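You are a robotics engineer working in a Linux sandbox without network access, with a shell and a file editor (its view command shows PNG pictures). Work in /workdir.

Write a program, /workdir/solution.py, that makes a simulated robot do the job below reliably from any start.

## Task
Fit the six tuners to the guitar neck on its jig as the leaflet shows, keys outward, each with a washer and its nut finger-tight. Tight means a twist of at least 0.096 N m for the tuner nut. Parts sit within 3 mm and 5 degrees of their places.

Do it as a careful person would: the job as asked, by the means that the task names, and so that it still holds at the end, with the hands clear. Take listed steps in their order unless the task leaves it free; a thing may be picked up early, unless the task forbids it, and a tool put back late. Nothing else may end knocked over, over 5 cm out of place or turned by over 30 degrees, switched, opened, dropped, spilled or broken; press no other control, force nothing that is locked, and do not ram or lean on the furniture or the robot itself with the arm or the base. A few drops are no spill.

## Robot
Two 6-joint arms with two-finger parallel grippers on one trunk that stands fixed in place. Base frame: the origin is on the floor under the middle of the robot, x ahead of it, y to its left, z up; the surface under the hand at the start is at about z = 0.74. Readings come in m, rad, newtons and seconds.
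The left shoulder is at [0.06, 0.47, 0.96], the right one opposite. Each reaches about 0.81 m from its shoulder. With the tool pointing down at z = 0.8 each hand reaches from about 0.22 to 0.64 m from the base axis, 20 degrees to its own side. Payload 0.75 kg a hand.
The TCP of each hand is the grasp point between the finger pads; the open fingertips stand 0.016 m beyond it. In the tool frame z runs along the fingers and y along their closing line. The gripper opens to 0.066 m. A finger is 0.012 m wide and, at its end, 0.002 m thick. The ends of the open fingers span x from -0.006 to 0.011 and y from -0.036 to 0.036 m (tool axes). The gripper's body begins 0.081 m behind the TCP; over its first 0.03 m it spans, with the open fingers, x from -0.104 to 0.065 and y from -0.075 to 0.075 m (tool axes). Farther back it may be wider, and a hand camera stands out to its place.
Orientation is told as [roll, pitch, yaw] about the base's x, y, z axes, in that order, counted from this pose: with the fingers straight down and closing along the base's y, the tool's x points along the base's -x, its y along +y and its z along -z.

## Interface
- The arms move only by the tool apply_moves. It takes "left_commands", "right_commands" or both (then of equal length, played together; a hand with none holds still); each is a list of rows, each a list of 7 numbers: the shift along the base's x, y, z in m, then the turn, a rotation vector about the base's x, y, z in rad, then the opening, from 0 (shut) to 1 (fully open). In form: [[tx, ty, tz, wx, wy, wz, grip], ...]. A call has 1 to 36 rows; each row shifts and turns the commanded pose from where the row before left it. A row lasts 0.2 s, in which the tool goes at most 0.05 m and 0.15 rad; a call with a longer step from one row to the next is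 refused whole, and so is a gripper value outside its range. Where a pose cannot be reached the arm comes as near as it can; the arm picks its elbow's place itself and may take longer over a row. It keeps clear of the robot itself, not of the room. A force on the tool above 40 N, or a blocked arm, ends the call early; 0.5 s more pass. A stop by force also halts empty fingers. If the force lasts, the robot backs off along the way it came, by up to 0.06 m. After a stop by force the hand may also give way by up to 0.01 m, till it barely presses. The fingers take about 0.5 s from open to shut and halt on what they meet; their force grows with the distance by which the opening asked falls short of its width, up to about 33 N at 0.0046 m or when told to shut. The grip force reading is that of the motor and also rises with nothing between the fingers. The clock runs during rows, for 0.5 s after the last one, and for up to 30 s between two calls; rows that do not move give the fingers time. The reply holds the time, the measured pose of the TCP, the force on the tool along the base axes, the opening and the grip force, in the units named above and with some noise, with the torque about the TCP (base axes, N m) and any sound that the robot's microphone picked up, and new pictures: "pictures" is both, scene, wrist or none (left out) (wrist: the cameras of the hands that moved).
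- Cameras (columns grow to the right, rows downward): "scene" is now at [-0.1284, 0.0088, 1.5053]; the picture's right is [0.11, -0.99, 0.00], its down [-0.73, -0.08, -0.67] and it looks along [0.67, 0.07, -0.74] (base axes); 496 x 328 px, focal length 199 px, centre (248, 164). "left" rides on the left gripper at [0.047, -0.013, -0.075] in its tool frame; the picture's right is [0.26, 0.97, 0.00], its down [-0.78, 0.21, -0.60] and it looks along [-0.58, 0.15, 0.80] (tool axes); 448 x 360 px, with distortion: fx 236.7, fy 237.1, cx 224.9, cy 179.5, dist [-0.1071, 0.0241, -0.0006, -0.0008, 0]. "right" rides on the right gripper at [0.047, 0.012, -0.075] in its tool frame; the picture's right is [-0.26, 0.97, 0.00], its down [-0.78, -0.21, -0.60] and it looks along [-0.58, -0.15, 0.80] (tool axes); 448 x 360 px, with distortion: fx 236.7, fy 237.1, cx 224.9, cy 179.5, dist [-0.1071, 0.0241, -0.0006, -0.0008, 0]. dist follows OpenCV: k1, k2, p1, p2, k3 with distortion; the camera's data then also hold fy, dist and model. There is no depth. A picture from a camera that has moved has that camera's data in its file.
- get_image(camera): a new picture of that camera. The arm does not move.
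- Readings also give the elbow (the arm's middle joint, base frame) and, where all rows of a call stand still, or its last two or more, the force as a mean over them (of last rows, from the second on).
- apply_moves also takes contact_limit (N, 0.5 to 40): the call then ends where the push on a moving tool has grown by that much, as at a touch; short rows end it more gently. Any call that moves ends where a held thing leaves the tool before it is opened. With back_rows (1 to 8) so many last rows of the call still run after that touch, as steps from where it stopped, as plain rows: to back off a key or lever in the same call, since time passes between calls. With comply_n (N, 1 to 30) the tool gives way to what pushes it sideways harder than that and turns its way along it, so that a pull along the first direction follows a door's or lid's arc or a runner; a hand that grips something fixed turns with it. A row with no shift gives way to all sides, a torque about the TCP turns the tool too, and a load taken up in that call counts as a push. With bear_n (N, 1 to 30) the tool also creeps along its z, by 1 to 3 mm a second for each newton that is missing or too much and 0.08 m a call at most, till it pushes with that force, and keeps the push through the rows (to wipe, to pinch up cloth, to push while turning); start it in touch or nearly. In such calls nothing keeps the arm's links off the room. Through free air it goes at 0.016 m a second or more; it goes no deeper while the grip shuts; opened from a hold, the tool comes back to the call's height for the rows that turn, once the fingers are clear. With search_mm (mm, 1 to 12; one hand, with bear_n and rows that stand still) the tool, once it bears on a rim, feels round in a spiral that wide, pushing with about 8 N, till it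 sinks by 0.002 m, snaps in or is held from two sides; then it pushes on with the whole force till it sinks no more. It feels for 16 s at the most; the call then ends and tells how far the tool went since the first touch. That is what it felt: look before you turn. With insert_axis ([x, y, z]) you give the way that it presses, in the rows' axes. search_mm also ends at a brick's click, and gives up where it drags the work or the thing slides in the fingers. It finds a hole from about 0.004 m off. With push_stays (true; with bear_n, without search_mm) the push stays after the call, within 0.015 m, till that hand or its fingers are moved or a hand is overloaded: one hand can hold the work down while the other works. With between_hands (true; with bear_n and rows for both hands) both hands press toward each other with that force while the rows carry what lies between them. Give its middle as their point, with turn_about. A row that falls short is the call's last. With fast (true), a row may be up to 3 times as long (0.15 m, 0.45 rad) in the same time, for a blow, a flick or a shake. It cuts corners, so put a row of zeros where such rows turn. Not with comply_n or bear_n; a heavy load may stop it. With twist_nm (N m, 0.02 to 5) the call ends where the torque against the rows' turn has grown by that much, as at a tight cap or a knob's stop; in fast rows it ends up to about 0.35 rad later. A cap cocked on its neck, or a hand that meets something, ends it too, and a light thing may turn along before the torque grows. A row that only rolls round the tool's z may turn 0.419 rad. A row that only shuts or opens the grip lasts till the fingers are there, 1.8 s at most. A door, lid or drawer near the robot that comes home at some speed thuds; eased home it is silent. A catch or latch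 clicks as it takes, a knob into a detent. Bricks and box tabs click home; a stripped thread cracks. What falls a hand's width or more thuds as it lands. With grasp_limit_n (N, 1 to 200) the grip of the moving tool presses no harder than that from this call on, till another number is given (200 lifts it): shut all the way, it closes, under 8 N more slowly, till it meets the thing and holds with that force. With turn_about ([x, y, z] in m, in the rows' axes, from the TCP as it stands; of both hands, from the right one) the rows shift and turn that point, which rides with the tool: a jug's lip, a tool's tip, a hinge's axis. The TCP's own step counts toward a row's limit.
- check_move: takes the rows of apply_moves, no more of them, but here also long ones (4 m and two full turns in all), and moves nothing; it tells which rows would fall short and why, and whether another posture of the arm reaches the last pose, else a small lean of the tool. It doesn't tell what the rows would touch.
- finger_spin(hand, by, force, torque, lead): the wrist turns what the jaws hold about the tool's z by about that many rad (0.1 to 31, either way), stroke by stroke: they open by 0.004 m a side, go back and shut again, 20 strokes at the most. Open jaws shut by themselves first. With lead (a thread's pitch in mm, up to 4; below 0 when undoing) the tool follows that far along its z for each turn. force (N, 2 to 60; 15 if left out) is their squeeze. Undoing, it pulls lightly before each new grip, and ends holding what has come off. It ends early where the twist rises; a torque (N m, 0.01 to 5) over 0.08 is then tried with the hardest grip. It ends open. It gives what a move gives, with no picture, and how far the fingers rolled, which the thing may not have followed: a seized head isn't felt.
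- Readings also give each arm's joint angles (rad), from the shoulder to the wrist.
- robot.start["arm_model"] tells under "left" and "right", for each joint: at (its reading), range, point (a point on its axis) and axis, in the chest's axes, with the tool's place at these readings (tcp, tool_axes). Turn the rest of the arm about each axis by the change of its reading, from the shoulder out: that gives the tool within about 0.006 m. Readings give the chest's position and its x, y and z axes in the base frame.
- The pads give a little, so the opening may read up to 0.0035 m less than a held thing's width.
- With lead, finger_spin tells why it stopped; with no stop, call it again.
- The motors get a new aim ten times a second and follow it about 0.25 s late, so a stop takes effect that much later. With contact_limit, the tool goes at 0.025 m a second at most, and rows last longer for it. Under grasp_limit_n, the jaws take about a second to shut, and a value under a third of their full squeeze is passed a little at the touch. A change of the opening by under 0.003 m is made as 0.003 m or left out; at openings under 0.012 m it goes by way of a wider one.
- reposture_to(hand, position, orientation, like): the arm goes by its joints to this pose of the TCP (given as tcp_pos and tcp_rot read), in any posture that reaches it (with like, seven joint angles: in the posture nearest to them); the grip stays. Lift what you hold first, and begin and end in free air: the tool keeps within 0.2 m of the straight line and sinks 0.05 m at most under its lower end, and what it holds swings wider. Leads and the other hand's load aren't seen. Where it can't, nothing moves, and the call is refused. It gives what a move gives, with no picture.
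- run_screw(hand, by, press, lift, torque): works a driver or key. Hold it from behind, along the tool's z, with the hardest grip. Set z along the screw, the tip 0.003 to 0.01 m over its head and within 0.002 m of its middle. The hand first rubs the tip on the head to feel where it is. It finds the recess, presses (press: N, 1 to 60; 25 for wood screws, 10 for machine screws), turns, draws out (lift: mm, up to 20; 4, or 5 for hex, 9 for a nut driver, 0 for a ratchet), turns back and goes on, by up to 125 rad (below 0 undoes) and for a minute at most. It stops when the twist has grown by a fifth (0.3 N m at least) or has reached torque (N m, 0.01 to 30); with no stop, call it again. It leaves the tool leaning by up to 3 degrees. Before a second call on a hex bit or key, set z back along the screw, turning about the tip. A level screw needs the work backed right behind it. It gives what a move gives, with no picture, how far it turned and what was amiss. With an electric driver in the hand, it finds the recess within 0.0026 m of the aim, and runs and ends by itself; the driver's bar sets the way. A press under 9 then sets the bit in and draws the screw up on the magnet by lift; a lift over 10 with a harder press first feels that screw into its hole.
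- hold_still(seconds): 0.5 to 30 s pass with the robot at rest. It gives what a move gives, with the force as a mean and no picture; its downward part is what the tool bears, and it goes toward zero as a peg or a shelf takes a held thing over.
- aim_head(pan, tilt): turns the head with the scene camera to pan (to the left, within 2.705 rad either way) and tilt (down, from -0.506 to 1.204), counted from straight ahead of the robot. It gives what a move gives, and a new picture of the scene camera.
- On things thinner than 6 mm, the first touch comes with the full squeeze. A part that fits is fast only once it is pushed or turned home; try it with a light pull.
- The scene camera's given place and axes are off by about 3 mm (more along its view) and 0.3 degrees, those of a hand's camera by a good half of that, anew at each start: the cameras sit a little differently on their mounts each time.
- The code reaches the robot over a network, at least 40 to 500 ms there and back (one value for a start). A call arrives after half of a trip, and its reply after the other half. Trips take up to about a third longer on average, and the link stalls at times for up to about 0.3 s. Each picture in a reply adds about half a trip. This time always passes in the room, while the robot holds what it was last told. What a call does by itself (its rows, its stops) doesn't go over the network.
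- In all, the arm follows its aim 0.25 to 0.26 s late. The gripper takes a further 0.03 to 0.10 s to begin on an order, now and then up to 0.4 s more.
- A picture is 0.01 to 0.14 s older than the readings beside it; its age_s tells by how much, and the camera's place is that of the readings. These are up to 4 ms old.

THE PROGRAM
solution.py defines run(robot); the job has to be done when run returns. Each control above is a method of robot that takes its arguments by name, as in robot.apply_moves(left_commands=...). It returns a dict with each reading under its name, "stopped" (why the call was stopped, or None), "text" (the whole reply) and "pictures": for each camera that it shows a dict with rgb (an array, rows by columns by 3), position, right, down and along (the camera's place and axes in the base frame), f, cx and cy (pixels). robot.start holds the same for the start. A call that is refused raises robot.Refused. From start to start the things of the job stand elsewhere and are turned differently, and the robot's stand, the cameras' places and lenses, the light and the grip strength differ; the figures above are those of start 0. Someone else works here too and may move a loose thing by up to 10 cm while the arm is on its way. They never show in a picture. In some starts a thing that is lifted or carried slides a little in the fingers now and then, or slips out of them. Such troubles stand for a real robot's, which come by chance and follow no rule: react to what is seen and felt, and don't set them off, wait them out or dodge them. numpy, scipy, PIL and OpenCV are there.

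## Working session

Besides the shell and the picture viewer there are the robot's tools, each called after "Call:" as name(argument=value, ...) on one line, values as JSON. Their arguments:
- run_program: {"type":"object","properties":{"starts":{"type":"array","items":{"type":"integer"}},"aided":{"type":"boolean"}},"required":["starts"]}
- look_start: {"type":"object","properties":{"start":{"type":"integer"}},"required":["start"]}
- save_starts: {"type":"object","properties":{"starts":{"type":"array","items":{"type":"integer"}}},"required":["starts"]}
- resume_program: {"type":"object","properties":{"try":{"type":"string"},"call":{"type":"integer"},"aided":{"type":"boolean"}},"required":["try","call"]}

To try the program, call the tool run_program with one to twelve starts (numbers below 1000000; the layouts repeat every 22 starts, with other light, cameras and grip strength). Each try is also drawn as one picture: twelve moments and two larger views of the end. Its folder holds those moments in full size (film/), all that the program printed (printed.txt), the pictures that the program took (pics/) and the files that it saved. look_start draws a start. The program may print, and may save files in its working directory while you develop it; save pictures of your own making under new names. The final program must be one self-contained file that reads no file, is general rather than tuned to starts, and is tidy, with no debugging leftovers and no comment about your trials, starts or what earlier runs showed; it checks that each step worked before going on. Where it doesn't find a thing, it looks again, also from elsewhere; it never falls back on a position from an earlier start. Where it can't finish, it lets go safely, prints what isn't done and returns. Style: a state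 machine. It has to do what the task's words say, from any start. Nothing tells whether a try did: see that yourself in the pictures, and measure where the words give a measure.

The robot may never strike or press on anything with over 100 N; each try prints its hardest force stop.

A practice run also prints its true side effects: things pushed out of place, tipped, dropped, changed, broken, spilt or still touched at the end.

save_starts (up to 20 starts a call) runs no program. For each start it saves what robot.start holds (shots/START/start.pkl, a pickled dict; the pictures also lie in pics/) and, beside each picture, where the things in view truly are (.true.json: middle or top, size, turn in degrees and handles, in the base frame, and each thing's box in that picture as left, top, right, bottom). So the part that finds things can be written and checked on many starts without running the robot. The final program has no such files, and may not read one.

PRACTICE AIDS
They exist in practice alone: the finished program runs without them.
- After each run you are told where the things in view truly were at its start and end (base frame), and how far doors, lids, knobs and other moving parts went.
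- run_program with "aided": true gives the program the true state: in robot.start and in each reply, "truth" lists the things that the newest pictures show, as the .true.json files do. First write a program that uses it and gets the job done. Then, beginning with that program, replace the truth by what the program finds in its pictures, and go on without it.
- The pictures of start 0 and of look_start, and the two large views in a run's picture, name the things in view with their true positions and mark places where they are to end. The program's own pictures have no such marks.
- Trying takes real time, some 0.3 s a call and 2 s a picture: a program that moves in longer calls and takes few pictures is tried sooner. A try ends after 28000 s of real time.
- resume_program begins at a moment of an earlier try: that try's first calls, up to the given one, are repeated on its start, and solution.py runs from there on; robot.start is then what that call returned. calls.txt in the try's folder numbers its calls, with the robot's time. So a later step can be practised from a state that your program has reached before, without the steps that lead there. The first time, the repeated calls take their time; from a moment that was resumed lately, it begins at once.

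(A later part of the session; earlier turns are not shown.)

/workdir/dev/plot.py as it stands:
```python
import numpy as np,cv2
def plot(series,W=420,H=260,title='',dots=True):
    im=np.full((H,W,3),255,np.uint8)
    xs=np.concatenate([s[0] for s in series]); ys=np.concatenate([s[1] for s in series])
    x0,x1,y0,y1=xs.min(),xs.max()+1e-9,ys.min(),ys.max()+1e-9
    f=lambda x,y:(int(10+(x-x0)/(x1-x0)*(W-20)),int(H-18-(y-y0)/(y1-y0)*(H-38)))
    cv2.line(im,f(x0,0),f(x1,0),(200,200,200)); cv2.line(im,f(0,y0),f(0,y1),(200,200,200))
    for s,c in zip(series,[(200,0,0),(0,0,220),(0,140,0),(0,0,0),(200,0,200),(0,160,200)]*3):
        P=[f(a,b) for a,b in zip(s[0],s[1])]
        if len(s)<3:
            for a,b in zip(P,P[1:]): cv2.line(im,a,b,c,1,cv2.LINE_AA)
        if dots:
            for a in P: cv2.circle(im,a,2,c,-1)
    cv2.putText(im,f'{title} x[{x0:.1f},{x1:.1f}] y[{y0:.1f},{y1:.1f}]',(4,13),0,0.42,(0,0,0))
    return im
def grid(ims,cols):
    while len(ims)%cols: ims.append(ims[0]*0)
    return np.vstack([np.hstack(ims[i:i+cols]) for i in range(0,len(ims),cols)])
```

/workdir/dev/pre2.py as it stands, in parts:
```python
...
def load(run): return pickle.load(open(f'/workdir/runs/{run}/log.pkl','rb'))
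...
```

View /workdir/v/a.png

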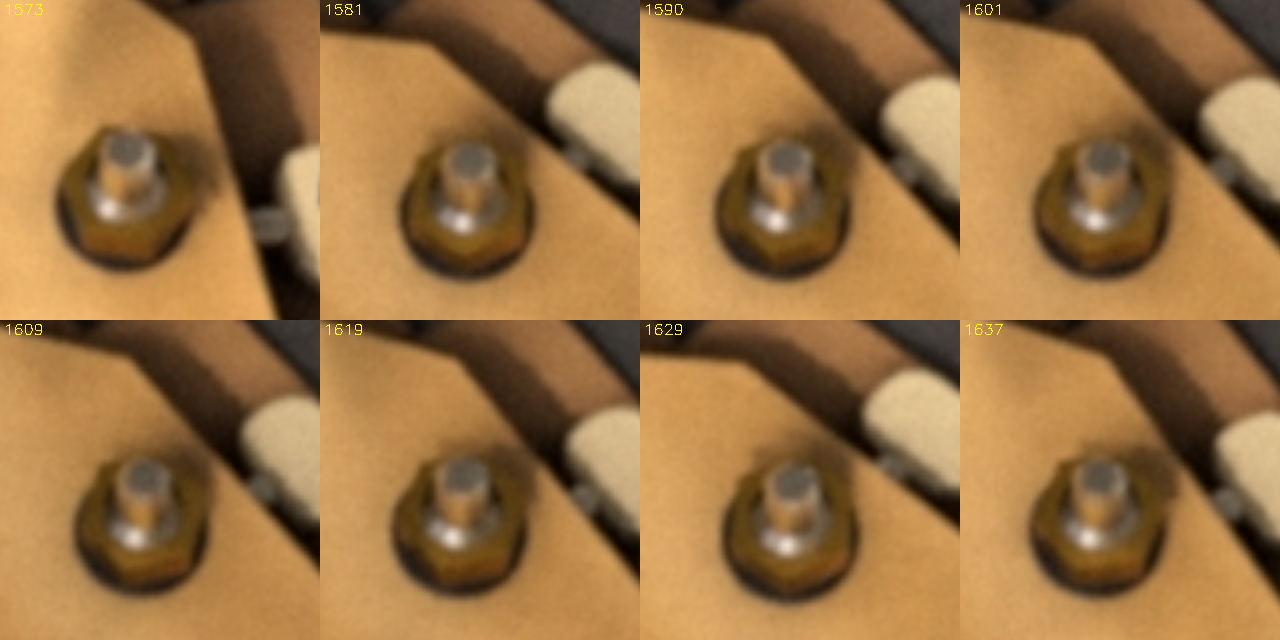

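```bash
cd /workdir/dev; sed -n '/set_tuner_down \[1[34]/,$p' ../runs/060_start104/out.txt | grep -v "\['\|posts" | sed 's/apply_moves stopped: stopped in//' | cut -c1-140 | awk 'NR<14 || /TROUBLE|Not fin|plan|fetch|search/' | head -50; python3 - <<'E'
from pre2 import *
L=load('060_start104'); last=None
for i,(n,k,o) in enumerate(L):
    for t in o.get('truth') or []:
        if t['name']=='tuner' and t['centre'][0]>0.6:
            key=(tuple(np.round(t['centre'],2)),round(t['tilt']/10))
            if key!=last: print(i,t['centre'],t['tilt'],t['yaw']); last=key
E
```

```text
== set_tuner_down [139]
   [144]  row 1 (right hand): the force on the tool passed its limit at 44 N (the readings are from after the stop); the commande
!! TROUBLE Trouble the hand met something 144
== recover [144]
== search_tuners [148]
[(611.0, 37.0, -85), (393.0, -312.0, -81), (451.0, -290.0, -106), (618.0, -84.0, -130), (596.0, -110.0, 49)]
== choose_tuner [151]
plan right [ 451.32 -289.9 ] lean -24 az 260 cost 1.36 seat 1 spot None
== pick_tuner [151]
near 89 0.71 [-0.37 -0.57  0.03]
descent [-1.56 -1.95  0.79]
== seat_tuner [170]
in hand 31 0.33 [ 0.3   0.63 -0.04] [-0.3  -0.06  2.08]
plan right [ 393.06 -312.52] lean 22 az 90 cost 1.47 seat 1 spot None
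plan right [ 447.8  -293.38] lean 12 az 250 cost 1.0 seat 4 spot None
plan right [ 448.99 -294.29] lean 12 az 250 cost 1.5 seat 4 spot None
plan right [ 596.19 -109.93] lean 30 az 120 cost 3.56 seat 3 spot None
== search_tuners [296]
plan right [616.61 -82.41] lean -36 az 180 cost 1.0 seat 3 spot [ 510.   -179.17]
!! TROUBLE Lost a part slipped out of the fingers 316
== search_tuners [318]
== fetch_tuner [346]
!! TROUBLE Trouble no tuner can be reached 346
plan left [610.92  35.85] lean -44 az 30 cost 1.66 seat 3 spot [ 360. -150.]
plan right [ 362.37 -151.6 ] lean -12 az 240 cost 0.82 seat 3 spot None
== search_tuners [410]
== search_tuners [464]
== search_tuners [516]
Not finished: a tuner is lost, and look_again was tried too often. Still to be done: 1 tuners into their pockets, the neck onto them, 6 wash
0 [0.617, 0.016, 0.762] 0 4.0
0 [0.609, -0.101, 0.762] 0 -40.0
1 [0.617, 0.016, 0.762] 0 4.0
1 [0.609, -0.101, 0.762] 0 -40.0
2 [0.617, 0.016, 0.762] 0 4.0
2 [0.609, -0.101, 0.762] 0 -40.0
3 [0.617, 0.016, 0.762] 0 4.0
3 [0.609, -0.101, 0.762] 0 -40.0
4 [0.617, 0.016, 0.762] 0 4.0
4 [0.609, -0.101, 0.762] 0 -40.0
5 [0.617, 0.016, 0.762] 0 4.0
5 [0.609, -0.101, 0.762] 0 -40.0
6 [0.617, 0.016, 0.762] 0 4.0
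6 [0.609, -0.101, 0.762] 0 -40.0
7 [0.617, 0.016, 0.762] 0 4.0
7 [0.609, -0.101, 0.762] 0 -40.0
8 [0.617, 0.016, 0.762] 0 4.0
8 [0.609, -0.101, 0.762] 0 -40.0
9 [0.617, 0.016, 0.762] 0 4.0
9 [0.609, -0.101, 0.762] 0 -40.0
10 [0.617, 0.016, 0.762] 0 4.0
10 [0.609, -0.101, 0.762] 0 -40.0
11 [0.617, 0.016, 0.762] 0 4.0
11 [0.609, -0.101, 0.762] 0 -40.0
12 [0.617, 0.016, 0.762] 0 4.0
12 [0.609, -0.101, 0.762] 0 -40.0
13 [0.617, 0.016, 0.762] 0 4.0
13 [0.609, -0.101, 0.762] 0 -40.0
14 [0.617, 0.016, 0.762] 0 4.0
14 [0.609, -0.101, 0.762] 0 -40.0
15 [0.617, 0.016, 0.762] 0 4.0
15 [0.609, -0.101, 0.762] 0 -40.0
16 [0.617, 0.016, 0.762] 0 4.0
16 [0.609, -0.101, 0.762] 0 -40.0
17 [0.617, 0.016, 0.762] 0 4.0
17 [0.609, -0.101, 0.762] 0 -40.0
18 [0.617, 0.016, 0.762] 0 4.0
18 [0.609, -0.101, 0.762] 0 -40.0
19 [0.617, 0.016, 0.762] 0 4.0
19 [0.609, -0.101, 0.762] 0 -40.0
20 [0.617, 0.016, 0.762] 0 4.0
20 [0.609, -0.101, 0.762] 0 -40.0
21 [0.617, 0.016, 0.762] 0 4.0
21 [0.609, -0.101, 0.762] 0 -40.0
22 [0.617, 0.016, 0.762] 0 4.0
22 [0.609, -0.101, 0.762] 0 -40.0
23 [0.617, 0.016, 0.762] 0 4.0
23 [0.609, -0.101, 0.762] 0 -40.0
24 [0.617, 0.016, 0.762] 0 4.0
24 [0.609, -0.101, 0.762] 0 -40.0
25 [0.617, 0.016, 0.762] 0 4.0
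25 [0.609, -0.101, 0.762] 0 -40.0
26 [0.617, 0.016, 0.762] 0 4.0
26 [0.609, -0.101, 0.762] 0 -40.0
27 [0.617, 0.016, 0.762] 0 4.0
27 [0.609, -0.101, 0.762] 0 -40.0
28 [0.617, 0.016, 0.762] 0 4.0
28 [0.609, -0.101, 0.762] 0 -40.0
29 [0.617, 0.016, 0.762] 0 4.0
29 [0.609, -0.101, 0.762] 0 -40.0
30 [0.617, 0.016, 0.762] 0 4.0
30 [0.609, -0.101, 0.762] 0 -40.0
31 [0.617, 0.016, 0.762] 0 4.0
31 [0.609, -0.101, 0.762] 0 -40.0
32 [0.617, 0.016, 0.762] 0 4.0
32 [0.609, -0.101, 0.762] 0 -40.0
33 [0.617, 0.016, 0.762] 0 4.0
33 [0.609, -0.101, 0.762] 0 -40.0
34 [0.617, 0.016, 0.762] 0 4.0
34 [0.609, -0.101, 0.762] 0 -40.0
35 [0.617, 0.016, 0.762] 0 4.0
35 [0.609, -0.101, 0.762] 0 -40.0
36 [0.617, 0.016, 0.762] 0 4.0
36 [0.609, -0.101, 0.762] 0 -40.0
37 [0.617, 0.016, 0.762] 0 4.0
37 [0.609, -0.101, 0.762] 0 -40.0
38 [0.617, 0.016, 0.762] 0 4.0
38 [0.609, -0.101, 0.762] 0 -40.0
39 [0.617, 0.016, 0.762] 0 4.0
39 [0.609, -0.101, 0.762] 0 -40.0
40 [0.617, 0.016, 0.762] 0 4.0
40 [0.609, -0.101, 0.762] 0 -40.0
41 [0.617, 0.016, 0.762] 0 4.0
41 [0.609, -0.101, 0.762] 0 -40.0
42 [0.617, 0.016, 0.762] 0 4.0
42 [0.609, -0.101, 0.762] 0 -40.0
43 [0.617, 0.016, 0.762] 0 4.0
43 [0.609, -0.101, 0.762] 0 -40.0
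44 [0.617, 0.016, 0.762] 0 4.0
44 [0.609, -0.101, 0.762] 0 -40.0
45 [0.617, 0.016, 0.762] 0 4.0
45 [0.609, -0.101, 0.762] 0 -40.0
46 [0.617, 0.016, 0.762] 0 4.0
46 [0.609, -0.101, 0.762] 0 -40.0
47 [0.617, 0.016, 0.762] 0 4.0
47 [0.609, -0.101, 0.762] 0 -40.0
48 [0.617, 0.016, 0.762] 0 4.0
48 [0.609, -0.101, 0.762] 0 -40.0
49 [0.617, 0.016, 0.762] 0 4.0
49 [0.609, -0.101, 0.762] 0 -40.0
50 [0.617, 0.016, 0.762] 0 4.0
50 [0.609, -0.101, 0.762] 0 -40.0
51 [0.617, 0.016, 0.762] 0 4.0
51 [0.609, -0.101, 0.762] 0 -40.0
52 [0.617, 0.016, 0.762] 0 4.0
52 [0.609, -0.101, 0.762] 0 -40.0
53 [0.617, 0.016, 0.762] 0 4.0
53 [0.609, -0.101, 0.762] 0 -40.0
54 [0.617, 0.016, 0.762] 0 4.0
54 [0.609, -0.101, 0.762] 0 -40.0
55 [0.617, 0.016, 0.762] 0 4.0
55 [0.609, -0.101, 0.762] 0 -40.0
56 [0.617, 0.016, 0.762] 0 4.0
56 [0.609, -0.101, 0.762] 0 -40.0
57 [0.617, 0.016, 0.762] 0 4.0
57 [0.609, -0.101, 0.762] 0 -40.0
58 [0.617, 0.016, 0.762] 0 4.0
58 [0.609, -0.101, 0.762] 0 -40.0
59 [0.617, 0.016, 0.762] 0 4.0
59 [0.609, -0.101, 0.762] 0 -40.0
60 [0.617, 0.016, 0.762] 0 4.0
60 [0.609, -0.101, 0.762] 0 -40.0
61 [0.617, 0.016, 0.762] 0 4.0
61 [0.609, -0.101, 0.762] 0 -40.0
62 [0.617, 0.016, 0.762] 0 4.0
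62 [0.609, -0.101, 0.762] 0 -40.0
63 [0.617, 0.016, 0.762] 0 4.0
63 [0.609, -0.101, 0.762] 0 -40.0
64 [0.617, 0.016, 0.762] 0 4.0
64 [0.609, -0.101, 0.762] 0 -40.0
65 [0.617, 0.016, 0.762] 0 4.0
65 [0.609, -0.101, 0.762] 0 -40.0
66 [0.617, 0.016, 0.762] 0 4.0
66 [0.609, -0.101, 0.762] 0 -40.0
67 [0.617, 0.016, 0.762] 0 4.0
67 [0.609, -0.101, 0.762] 0 -40.0
68 [0.617, 0.016, 0.762] 0 4.0
68 [0.609, -0.101, 0.762] 0 -40.0
69 [0.617, 0.016, 0.762] 0 4.0
69 [0.609, -0.101, 0.762] 0 -40.0
70 [0.617, 0.016, 0.762] 0 4.0
70 [0.609, -0.101, 0.762] 0 -40.0
71 [0.617, 0.016, 0.762] 0 4.0
71 [0.609, -0.101, 0.762] 0 -40.0
72 [0.617, 0.016, 0.762] 0 4.0
72 [0.609, -0.101, 0.762] 0 -40.0
73 [0.617, 0.016, 0.762] 0 4.0
73 [0.609, -0.101, 0.762] 0 -40.0
74 [0.617, 0.016, 0.762] 0 4.0
74 [0.609, -0.101, 0.762] 0 -40.0
75 [0.617, 0.016, 0.762] 0 4.0
75 [0.609, -0.101, 0.762] 0 -40.0
76 [0.617, 0.016, 0.762] 0 4.0
76 [0.609, -0.101, 0.762] 0 -40.0
77 [0.617, 0.016, 0.762] 0 4.0
77 [0.609, -0.101, 0.762] 0 -40.0
78 [0.617, 0.016, 0.762] 0 4.0
78 [0.609, -0.101, 0.762] 0 -40.0
79 [0.617, 0.016, 0.762] 0 4.0
79 [0.609, -0.101, 0.762] 0 -40.0
80 [0.617, 0.016, 0.762] 0 4.0
80 [0.609, -0.101, 0.762] 0 -40.0
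81 [0.617, 0.016, 0.762] 0 4.0
81 [0.609, -0.101, 0.762] 0 -40.0
82 [0.617, 0.016, 0.762] 0 4.0
82 [0.609, -0.101, 0.762] 0 -40.0
83 [0.617, 0.016, 0.762] 0 4.0
83 [0.609, -0.101, 0.762] 0 -40.0
84 [0.617, 0.016, 0.762] 0 4.0
84 [0.609, -0.101, 0.762] 0 -40.0
85 [0.617, 0.016, 0.762] 0 4.0
85 [0.609, -0.101, 0.762] 0 -40.0
86 [0.617, 0.016, 0.762] 0 4.0
86 [0.609, -0.101, 0.762] 0 -40.0
87 [0.617, 0.016, 0.762] 0 4.0
87 [0.609, -0.101, 0.762] 0 -40.0
88 [0.617, 0.016, 0.762] 0 4.0
88 [0.609, -0.101, 0.762] 0 -40.0
89 [0.617, 0.016, 0.762] 0 4.0
89 [0.609, -0.101, 0.762] 0 -40.0
90 [0.617, 0.016, 0.762] 0 4.0
90 [0.609, -0.101, 0.762] 0 -40.0
91 [0.617, 0.016, 0.762] 0 4.0
91 [0.609, -0.101, 0.762] 0 -40.0
92 [0.617, 0.016, 0.762] 0 4.0
92 [0.609, -0.101, 0.762] 0 -40.0
93 [0.617, 0.016, 0.762] 0 4.0
93 [0.609, -0.101, 0.762] 0 -40.0
94 [0.617, 0.016, 0.762] 0 4.0
94 [0.609, -0.101, 0.762] 0 -40.0
95 [0.617, 0.016, 0.762] 0 4.0
95 [0.609, -0.101, 0.762] 0 -40.0
96 [0.617, 0.016, 0.762] 0 4.0
96 [0.609, -0.101, 0.762] 0 -40.0
97 [0.617, 0.016, 0.762] 0 4.0
97 [0.609, -0.101, 0.762] 0 -40.0
98 [0.617, 0.016, 0.762] 0 4.0
98 [0.609, -0.101, 0.762] 0 -40.0
99 [0.617, 0.016, 0.762] 0 4.0
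99 [0.609, -0.101, 0.762] 0 -40.0
100 [0.617, 0.016, 0.762] 0 4.0
100 [0.609, -0.101, 0.762] 0 -40.0
101 [0.617, 0.016, 0.762] 0 4.0
101 [0.609, -0.101, 0.762] 0 -40.0
102 [0.617, 0.016, 0.762] 0 4.0
102 [0.609, -0.101, 0.762] 0 -40.0
103 [0.617, 0.016, 0.762] 0 4.0
103 [0.609, -0.101, 0.762] 0 -40.0
104 [0.617, 0.016, 0.762] 0 4.0
104 [0.609, -0.101, 0.762] 0 -40.0
105 [0.617, 0.016, 0.762] 0 4.0
105 [0.609, -0.101, 0.762] 0 -40.0
106 [0.617, 0.016, 0.762] 0 4.0
106 [0.609, -0.101, 0.762] 0 -40.0
107 [0.617, 0.016, 0.762] 0 4.0
107 [0.609, -0.101, 0.762] 0 -40.0
108 [0.617, 0.016, 0.762] 0 4.0
108 [0.609, -0.101, 0.762] 0 -40.0
109 [0.617, 0.016, 0.762] 0 4.0
109 [0.609, -0.101, 0.762] 0 -40.0
110 [0.617, 0.016, 0.762] 0 4.0
110 [0.609, -0.101, 0.762] 0 -40.0
111 [0.617, 0.016, 0.762] 0 4.0
111 [0.609, -0.101, 0.762] 0 -40.0
112 [0.617, 0.016, 0.762] 0 4.0
112 [0.609, -0.101, 0.762] 0 -40.0
113 [0.617, 0.016, 0.762] 0 4.0
113 [0.609, -0.101, 0.762] 0 -40.0
114 [0.617, 0.016, 0.762] 0 4.0
114 [0.609, -0.101, 0.762] 0 -40.0
115 [0.617, 0.016, 0.762] 0 4.0
115 [0.609, -0.101, 0.762] 0 -40.0
116 [0.617, 0.016, 0.762] 0 4.0
116 [0.609, -0.101, 0.762] 0 -40.0
117 [0.617, 0.016, 0.762] 0 4.0
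117 [0.609, -0.101, 0.762] 0 -40.0
118 [0.617, 0.016, 0.762] 0 4.0
118 [0.609, -0.101, 0.762] 0 -40.0
119 [0.617, 0.016, 0.762] 0 4.0
119 [0.609, -0.101, 0.762] 0 -40.0
120 [0.617, 0.016, 0.762] 0 4.0
120 [0.609, -0.101, 0.762] 0 -40.0
121 [0.617, 0.016, 0.762] 0 4.0
121 [0.609, -0.101, 0.762] 0 -40.0
122 [0.617, 0.016, 0.762] 0 4.0
122 [0.609, -0.101, 0.762] 0 -40.0
123 [0.617, 0.016, 0.762] 0 4.0
123 [0.609, -0.101, 0.762] 0 -40.0
124 [0.617, 0.016, 0.762] 0 4.0
124 [0.609, -0.101, 0.762] 0 -40.0
125 [0.617, 0.016, 0.762] 0 4.0
125 [0.609, -0.101, 0.762] 0 -40.0
126 [0.617, 0.016, 0.762] 0 4.0
126 [0.609, -0.101, 0.762] 0 -40.0
127 [0.617, 0.016, 0.762] 0 4.0
127 [0.609, -0.101, 0.762] 0 -40.0
128 [0.617, 0.016, 0.762] 0 4.0
128 [0.609, -0.101, 0.762] 0 -40.0
129 [0.617, 0.016, 0.762] 0 4.0
129 [0.609, -0.101, 0.762] 0 -40.0
130 [0.617, 0.016, 0.762] 0 4.0
130 [0.609, -0.101, 0.762] 0 -40.0
131 [0.617, 0.016, 0.762] 0 4.0
131 [0.609, -0.101, 0.762] 0 -40.0
132 [0.617, 0.016, 0.762] 0 4.0
132 [0.609, -0.101, 0.762] 0 -40.0
133 [0.617, 0.016, 0.762] 0 4.0
133 [0.609, -0.101, 0.762] 0 -40.0
134 [0.617, 0.016, 0.762] 0 4.0
134 [0.609, -0.101, 0.762] 0 -40.0
135 [0.617, 0.016, 0.762] 0 4.0
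135 [0.609, -0.101, 0.762] 0 -40.0
136 [0.617, 0.016, 0.762] 0 4.0
136 [0.609, -0.101, 0.762] 0 -40.0
137 [0.617, 0.016, 0.762] 0 4.0
137 [0.609, -0.101, 0.762] 0 -40.0
138 [0.617, 0.016, 0.762] 0 4.0
138 [0.609, -0.101, 0.762] 0 -40.0
139 [0.617, 0.016, 0.762] 0 4.0
139 [0.609, -0.101, 0.762] 0 -40.0
140 [0.617, 0.016, 0.762] 0 4.0
140 [0.609, -0.101, 0.762] 0 -40.0
141 [0.617, 0.016, 0.762] 0 4.0
141 [0.609, -0.101, 0.762] 0 -40.0
142 [0.617, 0.016, 0.762] 0 4.0
142 [0.609, -0.101, 0.762] 0 -40.0
143 [0.617, 0.016, 0.762] 0 4.0
143 [0.609, -0.101, 0.762] 0 -40.0
144 [0.617, 0.016, 0.762] 0 4.0
144 [0.609, -0.101, 0.762] 0 -40.0
145 [0.617, 0.016, 0.762] 0 4.0
145 [0.609, -0.101, 0.762] 0 -40.0
146 [0.617, 0.016, 0.762] 0 4.0
146 [0.609, -0.101, 0.762] 0 -40.0
147 [0.617, 0.016, 0.762] 0 4.0
147 [0.609, -0.101, 0.762] 0 -40.0
148 [0.617, 0.016, 0.762] 0 4.0
148 [0.609, -0.101, 0.762] 0 -40.0
149 [0.617, 0.016, 0.762] 0 4.0
149 [0.609, -0.101, 0.762] 0 -40.0
150 [0.617, 0.016, 0.762] 0 4.0
150 [0.609, -0.101, 0.762] 0 -40.0
151 [0.617, 0.016, 0.762] 0 4.0
151 [0.609, -0.101, 0.762] 0 -40.0
152 [0.617, 0.016, 0.762] 0 4.0
152 [0.609, -0.101, 0.762] 0 -40.0
153 [0.617, 0.016, 0.762] 0 4.0
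153 [0.609, -0.101, 0.762] 0 -40.0
154 [0.617, 0.016, 0.762] 0 4.0
154 [0.609, -0.101, 0.762] 0 -40.0
155 [0.617, 0.016, 0.762] 0 4.0
155 [0.609, -0.101, 0.762] 0 -40.0
156 [0.617, 0.016, 0.762] 0 4.0
156 [0.609, -0.101, 0.762] 0 -40.0
157 [0.617, 0.016, 0.762] 0 4.0
157 [0.609, -0.101, 0.762] 0 -40.0
158 [0.617, 0.016, 0.762] 0 4.0
158 [0.609, -0.101, 0.762] 0 -40.0
159 [0.617, 0.016, 0.762] 0 4.0
159 [0.609, -0.101, 0.762] 0 -40.0
160 [0.617, 0.016, 0.762] 0 4.0
160 [0.609, -0.101, 0.762] 0 -40.0
161 [0.617, 0.016, 0.762] 0 4.0
161 [0.609, -0.101, 0.762] 0 -40.0
162 [0.617, 0.016, 0.762] 0 4.0
162 [0.609, -0.101, 0.762] 0 -40.0
163 [0.617, 0.016, 0.762] 0 4.0
163 [0.609, -0.101, 0.762] 0 -40.0
164 [0.617, 0.016, 0.762] 0 4.0
164 [0.609, -0.101, 0.762] 0 -40.0
165 [0.617, 0.016, 0.762] 0 4.0
165 [0.609, -0.101, 0.762] 0 -40.0
166 [0.617, 0.016, 0.762] 0 4.0
166 [0.609, -0.101, 0.762] 0 -40.0
167 [0.617, 0.016, 0.762] 0 4.0
167 [0.609, -0.101, 0.762] 0 -40.0
168 [0.617, 0.016, 0.762] 0 4.0
168 [0.609, -0.101, 0.762] 0 -40.0
169 [0.617, 0.016, 0.762] 0 4.0
169 [0.609, -0.101, 0.762] 0 -40.0
170 [0.617, 0.016, 0.762] 0 4.0
170 [0.609, -0.101, 0.762] 0 -40.0
171 [0.617, 0.016, 0.762] 0 4.0
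171 [0.609, -0.101, 0.762] 0 -40.0
172 [0.617, 0.016, 0.762] 0 4.0
172 [0.609, -0.101, 0.762] 0 -40.0
173 [0.617, 0.016, 0.762] 0 4.0
173 [0.609, -0.101, 0.762] 0 -40.0
174 [0.617, 0.016, 0.762] 0 4.0
174 [0.609, -0.101, 0.762] 0 -40.0
175 [0.617, 0.016, 0.762] 0 4.0
175 [0.609, -0.101, 0.762] 0 -40.0
176 [0.617, 0.016, 0.762] 0 4.0
176 [0.609, -0.101, 0.762] 0 -40.0
177 [0.617, 0.016, 0.762] 0 4.0
177 [0.609, -0.101, 0.762] 0 -40.0
178 [0.617, 0.016, 0.762] 0 4.0
178 [0.609, -0.101, 0.762] 0 -40.0
179 [0.617, 0.016, 0.762] 0 4.0
179 [0.609, -0.101, 0.762] 0 -40.0
180 [0.617, 0.016, 0.762] 0 4.0
180 [0.609, -0.101, 0.762] 0 -40.0
181 [0.617, 0.016, 0.762] 0 4.0
181 [0.609, -0.101, 0.762] 0 -40.0
182 [0.617, 0.016, 0.762] 0 4.0
182 [0.609, -0.101, 0.762] 0 -40.0
183 [0.617, 0.016, 0.762] 0 4.0
183 [0.609, -0.101, 0.762] 0 -40.0
184 [0.617, 0.016, 0.762] 0 4.0
184 [0.609, -0.101, 0.762] 0 -40.0
185 [0.617, 0.016, 0.762] 0 4.0
185 [0.609, -0.101, 0.762] 0 -40.0
186 [0.617, 0.016, 0.762] 0 4.0
186 [0.609, -0.101, 0.762] 0 -40.0
187 [0.617, 0.016, 0.762] 0 4.0
187 [0.609, -0.101, 0.762] 0 -40.0
188 [0.617, 0.016, 0.762] 0 4.0
188 [0.609, -0.101, 0.762] 0 -40.0
189 [0.617, 0.016, 0.762] 0 4.0
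189 [0.609, -0.101, 0.762] 0 -40.0
190 [0.617, 0.016, 0.762] 0 4.0
190 [0.609, -0.101, 0.762] 0 -40.0
191 [0.617, 0.016, 0.762] 0 4.0
191 [0.609, -0.101, 0.762] 0 -40.0
192 [0.617, 0.016, 0.762] 0 4.0
192 [0.609, -0.101, 0.762] 0 -40.0
193 [0.617, 0.016, 0.762] 0 4.0
193 [0.609, -0.101, 0.762] 0 -40.0
194 [0.617, 0.016, 0.762] 0 4.0
194 [0.609, -0.101, 0.762] 0 -40.0
195 [0.617, 0.016, 0.762] 0 4.0
195 [0.609, -0.101, 0.762] 0 -40.0
196 [0.617, 0.016, 0.762] 0 4.0
196 [0.609, -0.101, 0.762] 0 -40.0
197 [0.617, 0.016, 0.762] 0 4.0
197 [0.609, -0.101, 0.762] 0 -40.0
198 [0.617, 0.016, 0.762] 0 4.0
198 [0.609, -0.101, 0.762] 0 -40.0
199 [0.617, 0.016, 0.762] 0 4.0
199 [0.609, -0.101, 0.762] 0 -40.0
200 [0.617, 0.016, 0.762] 0 4.0
200 [0.609, -0.101, 0.762] 0 -40.0
201 [0.617, 0.016, 0.762] 0 4.0
201 [0.609, -0.101, 0.762] 0 -40.0
202 [0.617, 0.016, 0.762] 0 4.0
202 [0.609, -0.101, 0.762] 0 -40.0
203 [0.617, 0.016, 0.762] 0 4.0
203 [0.609, -0.101, 0.762] 0 -40.0
204 [0.617, 0.016, 0.762] 0 4.0
204 [0.609, -0.101, 0.762] 0 -40.0
205 [0.617, 0.016, 0.762] 0 4.0
205 [0.609, -0.101, 0.762] 0 -40.0
206 [0.617, 0.016, 0.762] 0 4.0
206 [0.609, -0.101, 0.762] 0 -40.0
207 [0.617, 0.016, 0.762] 0 4.0
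207 [0.609, -0.101, 0.762] 0 -40.0
208 [0.617, 0.016, 0.762] 0 4.0
208 [0.609, -0.101, 0.762] 0 -40.0
209 [0.617, 0.016, 0.762] 0 4.0
209 [0.609, -0.101, 0.762] 0 -40.0
210 [0.617, 0.016, 0.762] 0 4.0
210 [0.609, -0.101, 0.762] 0 -40.0
211 [0.617, 0.016, 0.762] 0 4.0
211 [0.609, -0.101, 0.762] 0 -40.0
212 [0.617, 0.016, 0.762] 0 4.0
212 [0.609, -0.101, 0.762] 0 -40.0
213 [0.617, 0.016, 0.762] 0 4.0
213 [0.609, -0.101, 0.762] 0 -40.0
214 [0.617, 0.016, 0.762] 0 4.0
214 [0.609, -0.101, 0.762] 0 -40.0
215 [0.617, 0.016, 0.762] 0 4.0
215 [0.609, -0.101, 0.762] 0 -40.0
216 [0.617, 0.016, 0.762] 0 4.0
216 [0.609, -0.101, 0.762] 0 -40.0
217 [0.617, 0.016, 0.762] 0 4.0
217 [0.609, -0.101, 0.762] 0 -40.0
218 [0.617, 0.016, 0.762] 0 4.0
218 [0.609, -0.101, 0.762] 0 -40.0
219 [0.617, 0.016, 0.762] 0 4.0
219 [0.609, -0.101, 0.762] 0 -40.0
220 [0.617, 0.016, 0.762] 0 4.0
220 [0.609, -0.101, 0.762] 0 -40.0
221 [0.617, 0.016, 0.762] 0 4.0
221 [0.609, -0.101, 0.762] 0 -40.0
222 [0.617, 0.016, 0.762] 0 4.0
222 [0.609, -0.101, 0.762] 0 -40.0
223 [0.617, 0.016, 0.762] 0 4.0
223 [0.609, -0.101, 0.762] 0 -40.0
224 [0.617, 0.016, 0.762] 0 4.0
224 [0.609, -0.101, 0.762] 0 -40.0
225 [0.617, 0.016, 0.762] 0 4.0
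225 [0.609, -0.101, 0.762] 0 -40.0
226 [0.617, 0.016, 0.762] 0 4.0
226 [0.609, -0.101, 0.762] 0 -40.0
227 [0.617, 0.016, 0.762] 0 4.0
227 [0.609, -0.101, 0.762] 0 -40.0
228 [0.617, 0.016, 0.762] 0 4.0
228 [0.609, -0.101, 0.762] 0 -40.0
229 [0.617, 0.016, 0.762] 0 4.0
229 [0.609, -0.101, 0.762] 0 -40.0
230 [0.617, 0.016, 0.762] 0 4.0
230 [0.609, -0.101, 0.762] 0 -40.0
231 [0.617, 0.016, 0.762] 0 4.0
231 [0.609, -0.101, 0.762] 0 -40.0
232 [0.617, 0.016, 0.762] 0 4.0
232 [0.609, -0.101, 0.762] 0 -40.0
233 [0.617, 0.016, 0.762] 0 4.0
233 [0.609, -0.101, 0.762] 0 -40.0
234 [0.617, 0.016, 0.762] 0 4.0
234 [0.609, -0.101, 0.762] 0 -40.0
235 [0.617, 0.016, 0.762] 0 4.0
235 [0.609, -0.101, 0.762] 0 -40.0
236 [0.617, 0.016, 0.762] 0 4.0
236 [0.609, -0.101, 0.762] 0 -40.0
237 [0.617, 0.016, 0.762] 0 4.0
237 [0.609, -0.101, 0.762] 0 -40.0
238 [0.617, 0.016, 0.762] 0 4.0
238 [0.609, -0.101, 0.762] 0 -40.0
239 [0.617, 0.016, 0.762] 0 4.0
239 [0.609, -0.101, 0.762] 0 -40.0
240 [0.617, 0.016, 0.762] 0 4.0
240 [0.609, -0.101, 0.762] 0 -40.0
241 [0.617, 0.016, 0.762] 0 4.0
241 [0.609, -0.101, 0.762] 0 -40.0
242 [0.617, 0.016, 0.762] 0 4.0
242 [0.609, -0.101, 0.762] 0 -40.0
243 [0.617, 0.016, 0.762] 0 4.0
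243 [0.609, -0.101, 0.762] 0 -40.0
244 [0.617, 0.016, 0.762] 0 4.0
244 [0.609, -0.101, 0.762] 0 -40.0
245 [0.617, 0.016, 0.762] 0 4.0
245 [0.609, -0.101, 0.762] 0 -40.0
246 [0.617, 0.016, 0.762] 0 4.0
246 [0.609, -0.101, 0.762] 0 -40.0
247 [0.617, 0.016, 0.762] 0 4.0
247 [0.609, -0.101, 0.762] 0 -40.0
248 [0.617, 0.016, 0.762] 0 4.0
248 [0.609, -0.101, 0.762] 0 -40.0
249 [0.617, 0.016, 0.762] 0 4.0
249 [0.609, -0.101, 0.762] 0 -40.0
250 [0.617, 0.016, 0.762] 0 4.0
250 [0.609, -0.101, 0.762] 0 -40.0
251 [0.617, 0.016, 0.762] 0 4.0
251 [0.609, -0.101, 0.762] 0 -40.0
252 [0.617, 0.016, 0.762] 0 4.0
252 [0.609, -0.101, 0.762] 0 -40.0
253 [0.617, 0.016, 0.762] 0 4.0
253 [0.609, -0.101, 0.762] 0 -40.0
254 [0.617, 0.016, 0.762] 0 4.0
254 [0.609, -0.101, 0.762] 0 -40.0
255 [0.617, 0.016, 0.762] 0 4.0
255 [0.609, -0.101, 0.762] 0 -40.0
256 [0.617, 0.016, 0.762] 0 4.0
256 [0.609, -0.101, 0.762] 0 -40.0
257 [0.617, 0.016, 0.762] 0 4.0
257 [0.609, -0.101, 0.762] 0 -40.0
258 [0.617, 0.016, 0.762] 0 4.0
258 [0.609, -0.101, 0.762] 0 -40.0
259 [0.617, 0.016, 0.762] 0 4.0
259 [0.609, -0.101, 0.762] 0 -40.0
260 [0.617, 0.016, 0.762] 0 4.0
260 [0.609, -0.101, 0.762] 0 -40.0
261 [0.617, 0.016, 0.762] 0 4.0
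261 [0.609, -0.101, 0.762] 0 -40.0
262 [0.617, 0.016, 0.762] 0 4.0
262 [0.609, -0.101, 0.762] 0 -40.0
263 [0.617, 0.016, 0.762] 0 4.0
263 [0.609, -0.101, 0.762] 0 -40.0
264 [0.617, 0.016, 0.762] 0 4.0
264 [0.609, -0.101, 0.762] 0 -40.0
265 [0.617, 0.016, 0.762] 0 4.0
265 [0.609, -0.101, 0.762] 0 -40.0
266 [0.617, 0.016, 0.762] 0 4.0
266 [0.609, -0.101, 0.762] 0 -40.0
267 [0.617, 0.016, 0.762] 0 4.0
267 [0.609, -0.101, 0.762] 0 -40.0
268 [0.617, 0.016, 0.762] 0 4.0
268 [0.609, -0.101, 0.762] 0 -40.0
269 [0.617, 0.016, 0.762] 0 4.0
269 [0.609, -0.101, 0.762] 0 -40.0
270 [0.617, 0.016, 0.762] 0 4.0
270 [0.609, -0.101, 0.762] 0 -40.0
271 [0.617, 0.016, 0.762] 0 4.0
271 [0.609, -0.101, 0.762] 0 -40.0
272 [0.617, 0.016, 0.762] 0 4.0
272 [0.609, -0.101, 0.762] 0 -40.0
273 [0.617, 0.016, 0.762] 0 4.0
273 [0.609, -0.101, 0.762] 0 -40.0
274 [0.617, 0.016, 0.762] 0 4.0
274 [0.609, -0.101, 0.762] 0 -40.0
275 [0.617, 0.016, 0.762] 0 4.0
275 [0.609, -0.101, 0.762] 0 -40.0
276 [0.617, 0.016, 0.762] 0 4.0
276 [0.609, -0.101, 0.762] 0 -40.0
277 [0.617, 0.016, 0.762] 0 4.0
277 [0.609, -0.101, 0.762] 0 -40.0
278 [0.617, 0.016, 0.762] 0 4.0
278 [0.609, -0.101, 0.762] 0 -40.0
279 [0.617, 0.016, 0.762] 0 4.0
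279 [0.609, -0.101, 0.762] 0 -40.0
280 [0.617, 0.016, 0.762] 0 4.0
280 [0.609, -0.101, 0.762] 0 -40.0
281 [0.617, 0.016, 0.762] 0 4.0
281 [0.609, -0.101, 0.762] 0 -40.0
282 [0.617, 0.016, 0.762] 0 4.0
282 [0.609, -0.101, 0.762] 0 -40.0
283 [0.617, 0.016, 0.762] 0 4.0
283 [0.609, -0.101, 0.762] 0 -40.0
284 [0.617, 0.016, 0.762] 0 4.0
284 [0.609, -0.101, 0.762] 0 -40.0
285 [0.617, 0.016, 0.762] 0 4.0
285 [0.609, -0.101, 0.762] 0 -40.0
286 [0.617, 0.016, 0.762] 0 4.0
286 [0.609, -0.101, 0.762] 0 -40.0
287 [0.617, 0.016, 0.762] 0 4.0
287 [0.609, -0.101, 0.762] 0 -40.0
288 [0.617, 0.016, 0.762] 0 4.0
288 [0.609, -0.101, 0.762] 0 -40.0
289 [0.617, 0.016, 0.762] 0 4.0
289 [0.609, -0.101, 0.762] 0 -40.0
290 [0.617, 0.016, 0.762] 0 4.0
290 [0.609, -0.101, 0.762] 0 -40.0
291 [0.617, 0.016, 0.762] 0 4.0
291 [0.609, -0.101, 0.762] 0 -40.0
292 [0.617, 0.016, 0.762] 0 4.0
292 [0.609, -0.101, 0.762] 0 -40.0
293 [0.617, 0.016, 0.762] 0 4.0
293 [0.609, -0.101, 0.762] 0 -40.0
294 [0.617, 0.016, 0.762] 0 4.0
294 [0.609, -0.101, 0.762] 0 -40.0
295 [0.617, 0.016, 0.762] 0 4.0
295 [0.609, -0.101, 0.762] 0 -40.0
296 [0.617, 0.016, 0.762] 0 4.0
296 [0.609, -0.101, 0.762] 0 -40.0
297 [0.617, 0.016, 0.762] 0 4.0
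297 [0.609, -0.101, 0.762] 0 -40.0
298 [0.617, 0.016, 0.762] 0 4.0
298 [0.609, -0.101, 0.762] 0 -40.0
299 [0.617, 0.016, 0.762] 0 4.0
299 [0.609, -0.101, 0.762] 0 -40.0
300 [0.617, 0.016, 0.762] 0 4.0
300 [0.609, -0.101, 0.762] 0 -40.0
301 [0.617, 0.016, 0.762] 0 4.0
301 [0.609, -0.101, 0.762] 0 -40.0
302 [0.617, 0.016, 0.762] 0 4.0
302 [0.609, -0.101, 0.762] 0 -40.0
303 [0.617, 0.016, 0.762] 0 4.0
303 [0.609, -0.101, 0.762] 0 -40.0
304 [0.617, 0.016, 0.762] 0 4.0
304 [0.609, -0.101, 0.762] 0 -40.0
305 [0.617, 0.016, 0.762] 0 4.0
305 [0.609, -0.101, 0.762] 0 -40.0
306 [0.617, 0.016, 0.762] 0 4.0
306 [0.609, -0.101, 0.762] 0 -40.0
307 [0.617, 0.016, 0.762] 0 4.0
307 [0.609, -0.101, 0.762] 0 -40.0
308 [0.617, 0.016, 0.762] 0 4.0
308 [0.609, -0.101, 0.762] 0 -40.0
309 [0.617, 0.016, 0.762] 0 4.0
309 [0.609, -0.101, 0.762] 0 -40.0
310 [0.617, 0.016, 0.762] 0 4.0
310 [0.609, -0.101, 0.762] 0 -40.0
311 [0.617, 0.016, 0.762] 0 4.0
311 [0.609, -0.101, 0.762] 0 -40.0
312 [0.617, 0.016, 0.762] 0 4.0
312 [0.609, -0.101, 0.762] 0 -40.0
313 [0.617, 0.016, 0.762] 0 4.0
313 [0.609, -0.101, 0.762] 0 -40.0
314 [0.617, 0.016, 0.762] 0 4.0
314 [0.609, -0.101, 0.762] 0 -40.0
315 [0.617, 0.016, 0.762] 0 4.0
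315 [0.61, -0.102, 0.762] 1 -41.0
316 [0.617, 0.016, 0.762] 0 4.0
316 [0.651, -0.059, 0.764] 90 -24.0
317 [0.617, 0.016, 0.762] 0 4.0
317 [0.651, -0.059, 0.764] 90 -24.0
318 [0.617, 0.016, 0.762] 0 4.0
318 [0.651, -0.059, 0.764] 90 -24.0
319 [0.617, 0.016, 0.762] 0 4.0
319 [0.651, -0.059, 0.764] 90 -24.0
320 [0.617, 0.016, 0.762] 0 4.0
320 [0.651, -0.059, 0.764] 90 -24.0
321 [0.617, 0.016, 0.762] 0 4.0
321 [0.651, -0.059, 0.764] 90 -24.0
322 [0.617, 0.016, 0.762] 0 4.0
322 [0.651, -0.059, 0.764] 90 -24.0
323 [0.617, 0.016, 0.762] 0 4.0
323 [0.651, -0.059, 0.764] 90 -24.0
324 [0.617, 0.016, 0.762] 0 4.0
324 [0.651, -0.059, 0.764] 90 -24.0
325 [0.617, 0.016, 0.762] 0 4.0
325 [0.651, -0.059, 0.764] 90 -24.0
326 [0.617, 0.016, 0.762] 0 4.0
326 [0.651, -0.059, 0.764] 90 -24.0
327 [0.617, 0.016, 0.762] 0 4.0
327 [0.651, -0.059, 0.764] 90 -24.0
328 [0.617, 0.016, 0.762] 0 4.0
328 [0.651, -0.059, 0.764] 90 -24.0
329 [0.617, 0.016, 0.762] 0 4.0
329 [0.651, -0.059, 0.764] 90 -24.0
330 [0.617, 0.016, 0.762] 0 4.0
330 [0.651, -0.059, 0.764] 90 -24.0
331 [0.617, 0.016, 0.762] 0 4.0
331 [0.651, -0.059, 0.764] 90 -24.0
332 [0.617, 0.016, 0.762] 0 4.0
332 [0.651, -0.059, 0.764] 90 -24.0
333 [0.617, 0.016, 0.762] 0 4.0
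333 [0.651, -0.059, 0.764] 90 -24.0
334 [0.617, 0.016, 0.762] 0 4.0
334 [0.651, -0.059, 0.764] 90 -24.0
335 [0.617, 0.016, 0.762] 0 4.0
335 [0.651, -0.059, 0.764] 90 -24.0
336 [0.617, 0.016, 0.762] 0 4.0
336 [0.651, -0.059, 0.764] 90 -24.0
337 [0.617, 0.016, 0.762] 0 4.0
337 [0.651, -0.059, 0.764] 90 -24.0
338 [0.617, 0.016, 0.762] 0 4.0
338 [0.651, -0.059, 0.764] 90 -24.0
339 [0.617, 0.016, 0.762] 0 4.0
339 [0.651, -0.059, 0.764] 90 -24.0
340 [0.617, 0.016, 0.762] 0 4.0
340 [0.651, -0.059, 0.764] 90 -24.0
341 [0.617, 0.016, 0.762] 0 4.0
341 [0.651, -0.059, 0.764] 90 -24.0
342 [0.617, 0.016, 0.762] 0 4.0
342 [0.651, -0.059, 0.764] 90 -24.0
343 [0.617, 0.016, 0.762] 0 4.0
343 [0.651, -0.059, 0.764] 90 -24.0
344 [0.617, 0.016, 0.762] 0 4.0
344 [0.651, -0.059, 0.764] 90 -24.0
345 [0.617, 0.016, 0.762] 0 4.0
345 [0.651, -0.059, 0.764] 90 -24.0
346 [0.617, 0.016, 0.762] 0 4.0
346 [0.651, -0.059, 0.764] 90 -24.0
347 [0.617, 0.016, 0.762] 0 4.0
347 [0.651, -0.059, 0.764] 90 -24.0
348 [0.617, 0.016, 0.762] 0 4.0
348 [0.651, -0.059, 0.764] 90 -24.0
349 [0.617, 0.016, 0.762] 0 4.0
349 [0.651, -0.059, 0.764] 90 -24.0
350 [0.617, 0.016, 0.762] 0 4.0
350 [0.651, -0.059, 0.764] 90 -24.0
351 [0.617, 0.016, 0.762] 0 4.0
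351 [0.651, -0.059, 0.764] 90 -24.0
352 [0.617, 0.016, 0.762] 0 4.0
352 [0.651, -0.059, 0.764] 90 -24.0
353 [0.617, 0.016, 0.762] 0 4.0
353 [0.651, -0.059, 0.764] 90 -24.0
354 [0.617, 0.016, 0.762] 0 4.0
354 [0.651, -0.059, 0.764] 90 -24.0
355 [0.617, 0.016, 0.762] 0 4.0
355 [0.651, -0.059, 0.764] 90 -24.0
356 [0.617, 0.016, 0.762] 0 5.0
356 [0.651, -0.059, 0.764] 90 -24.0
```

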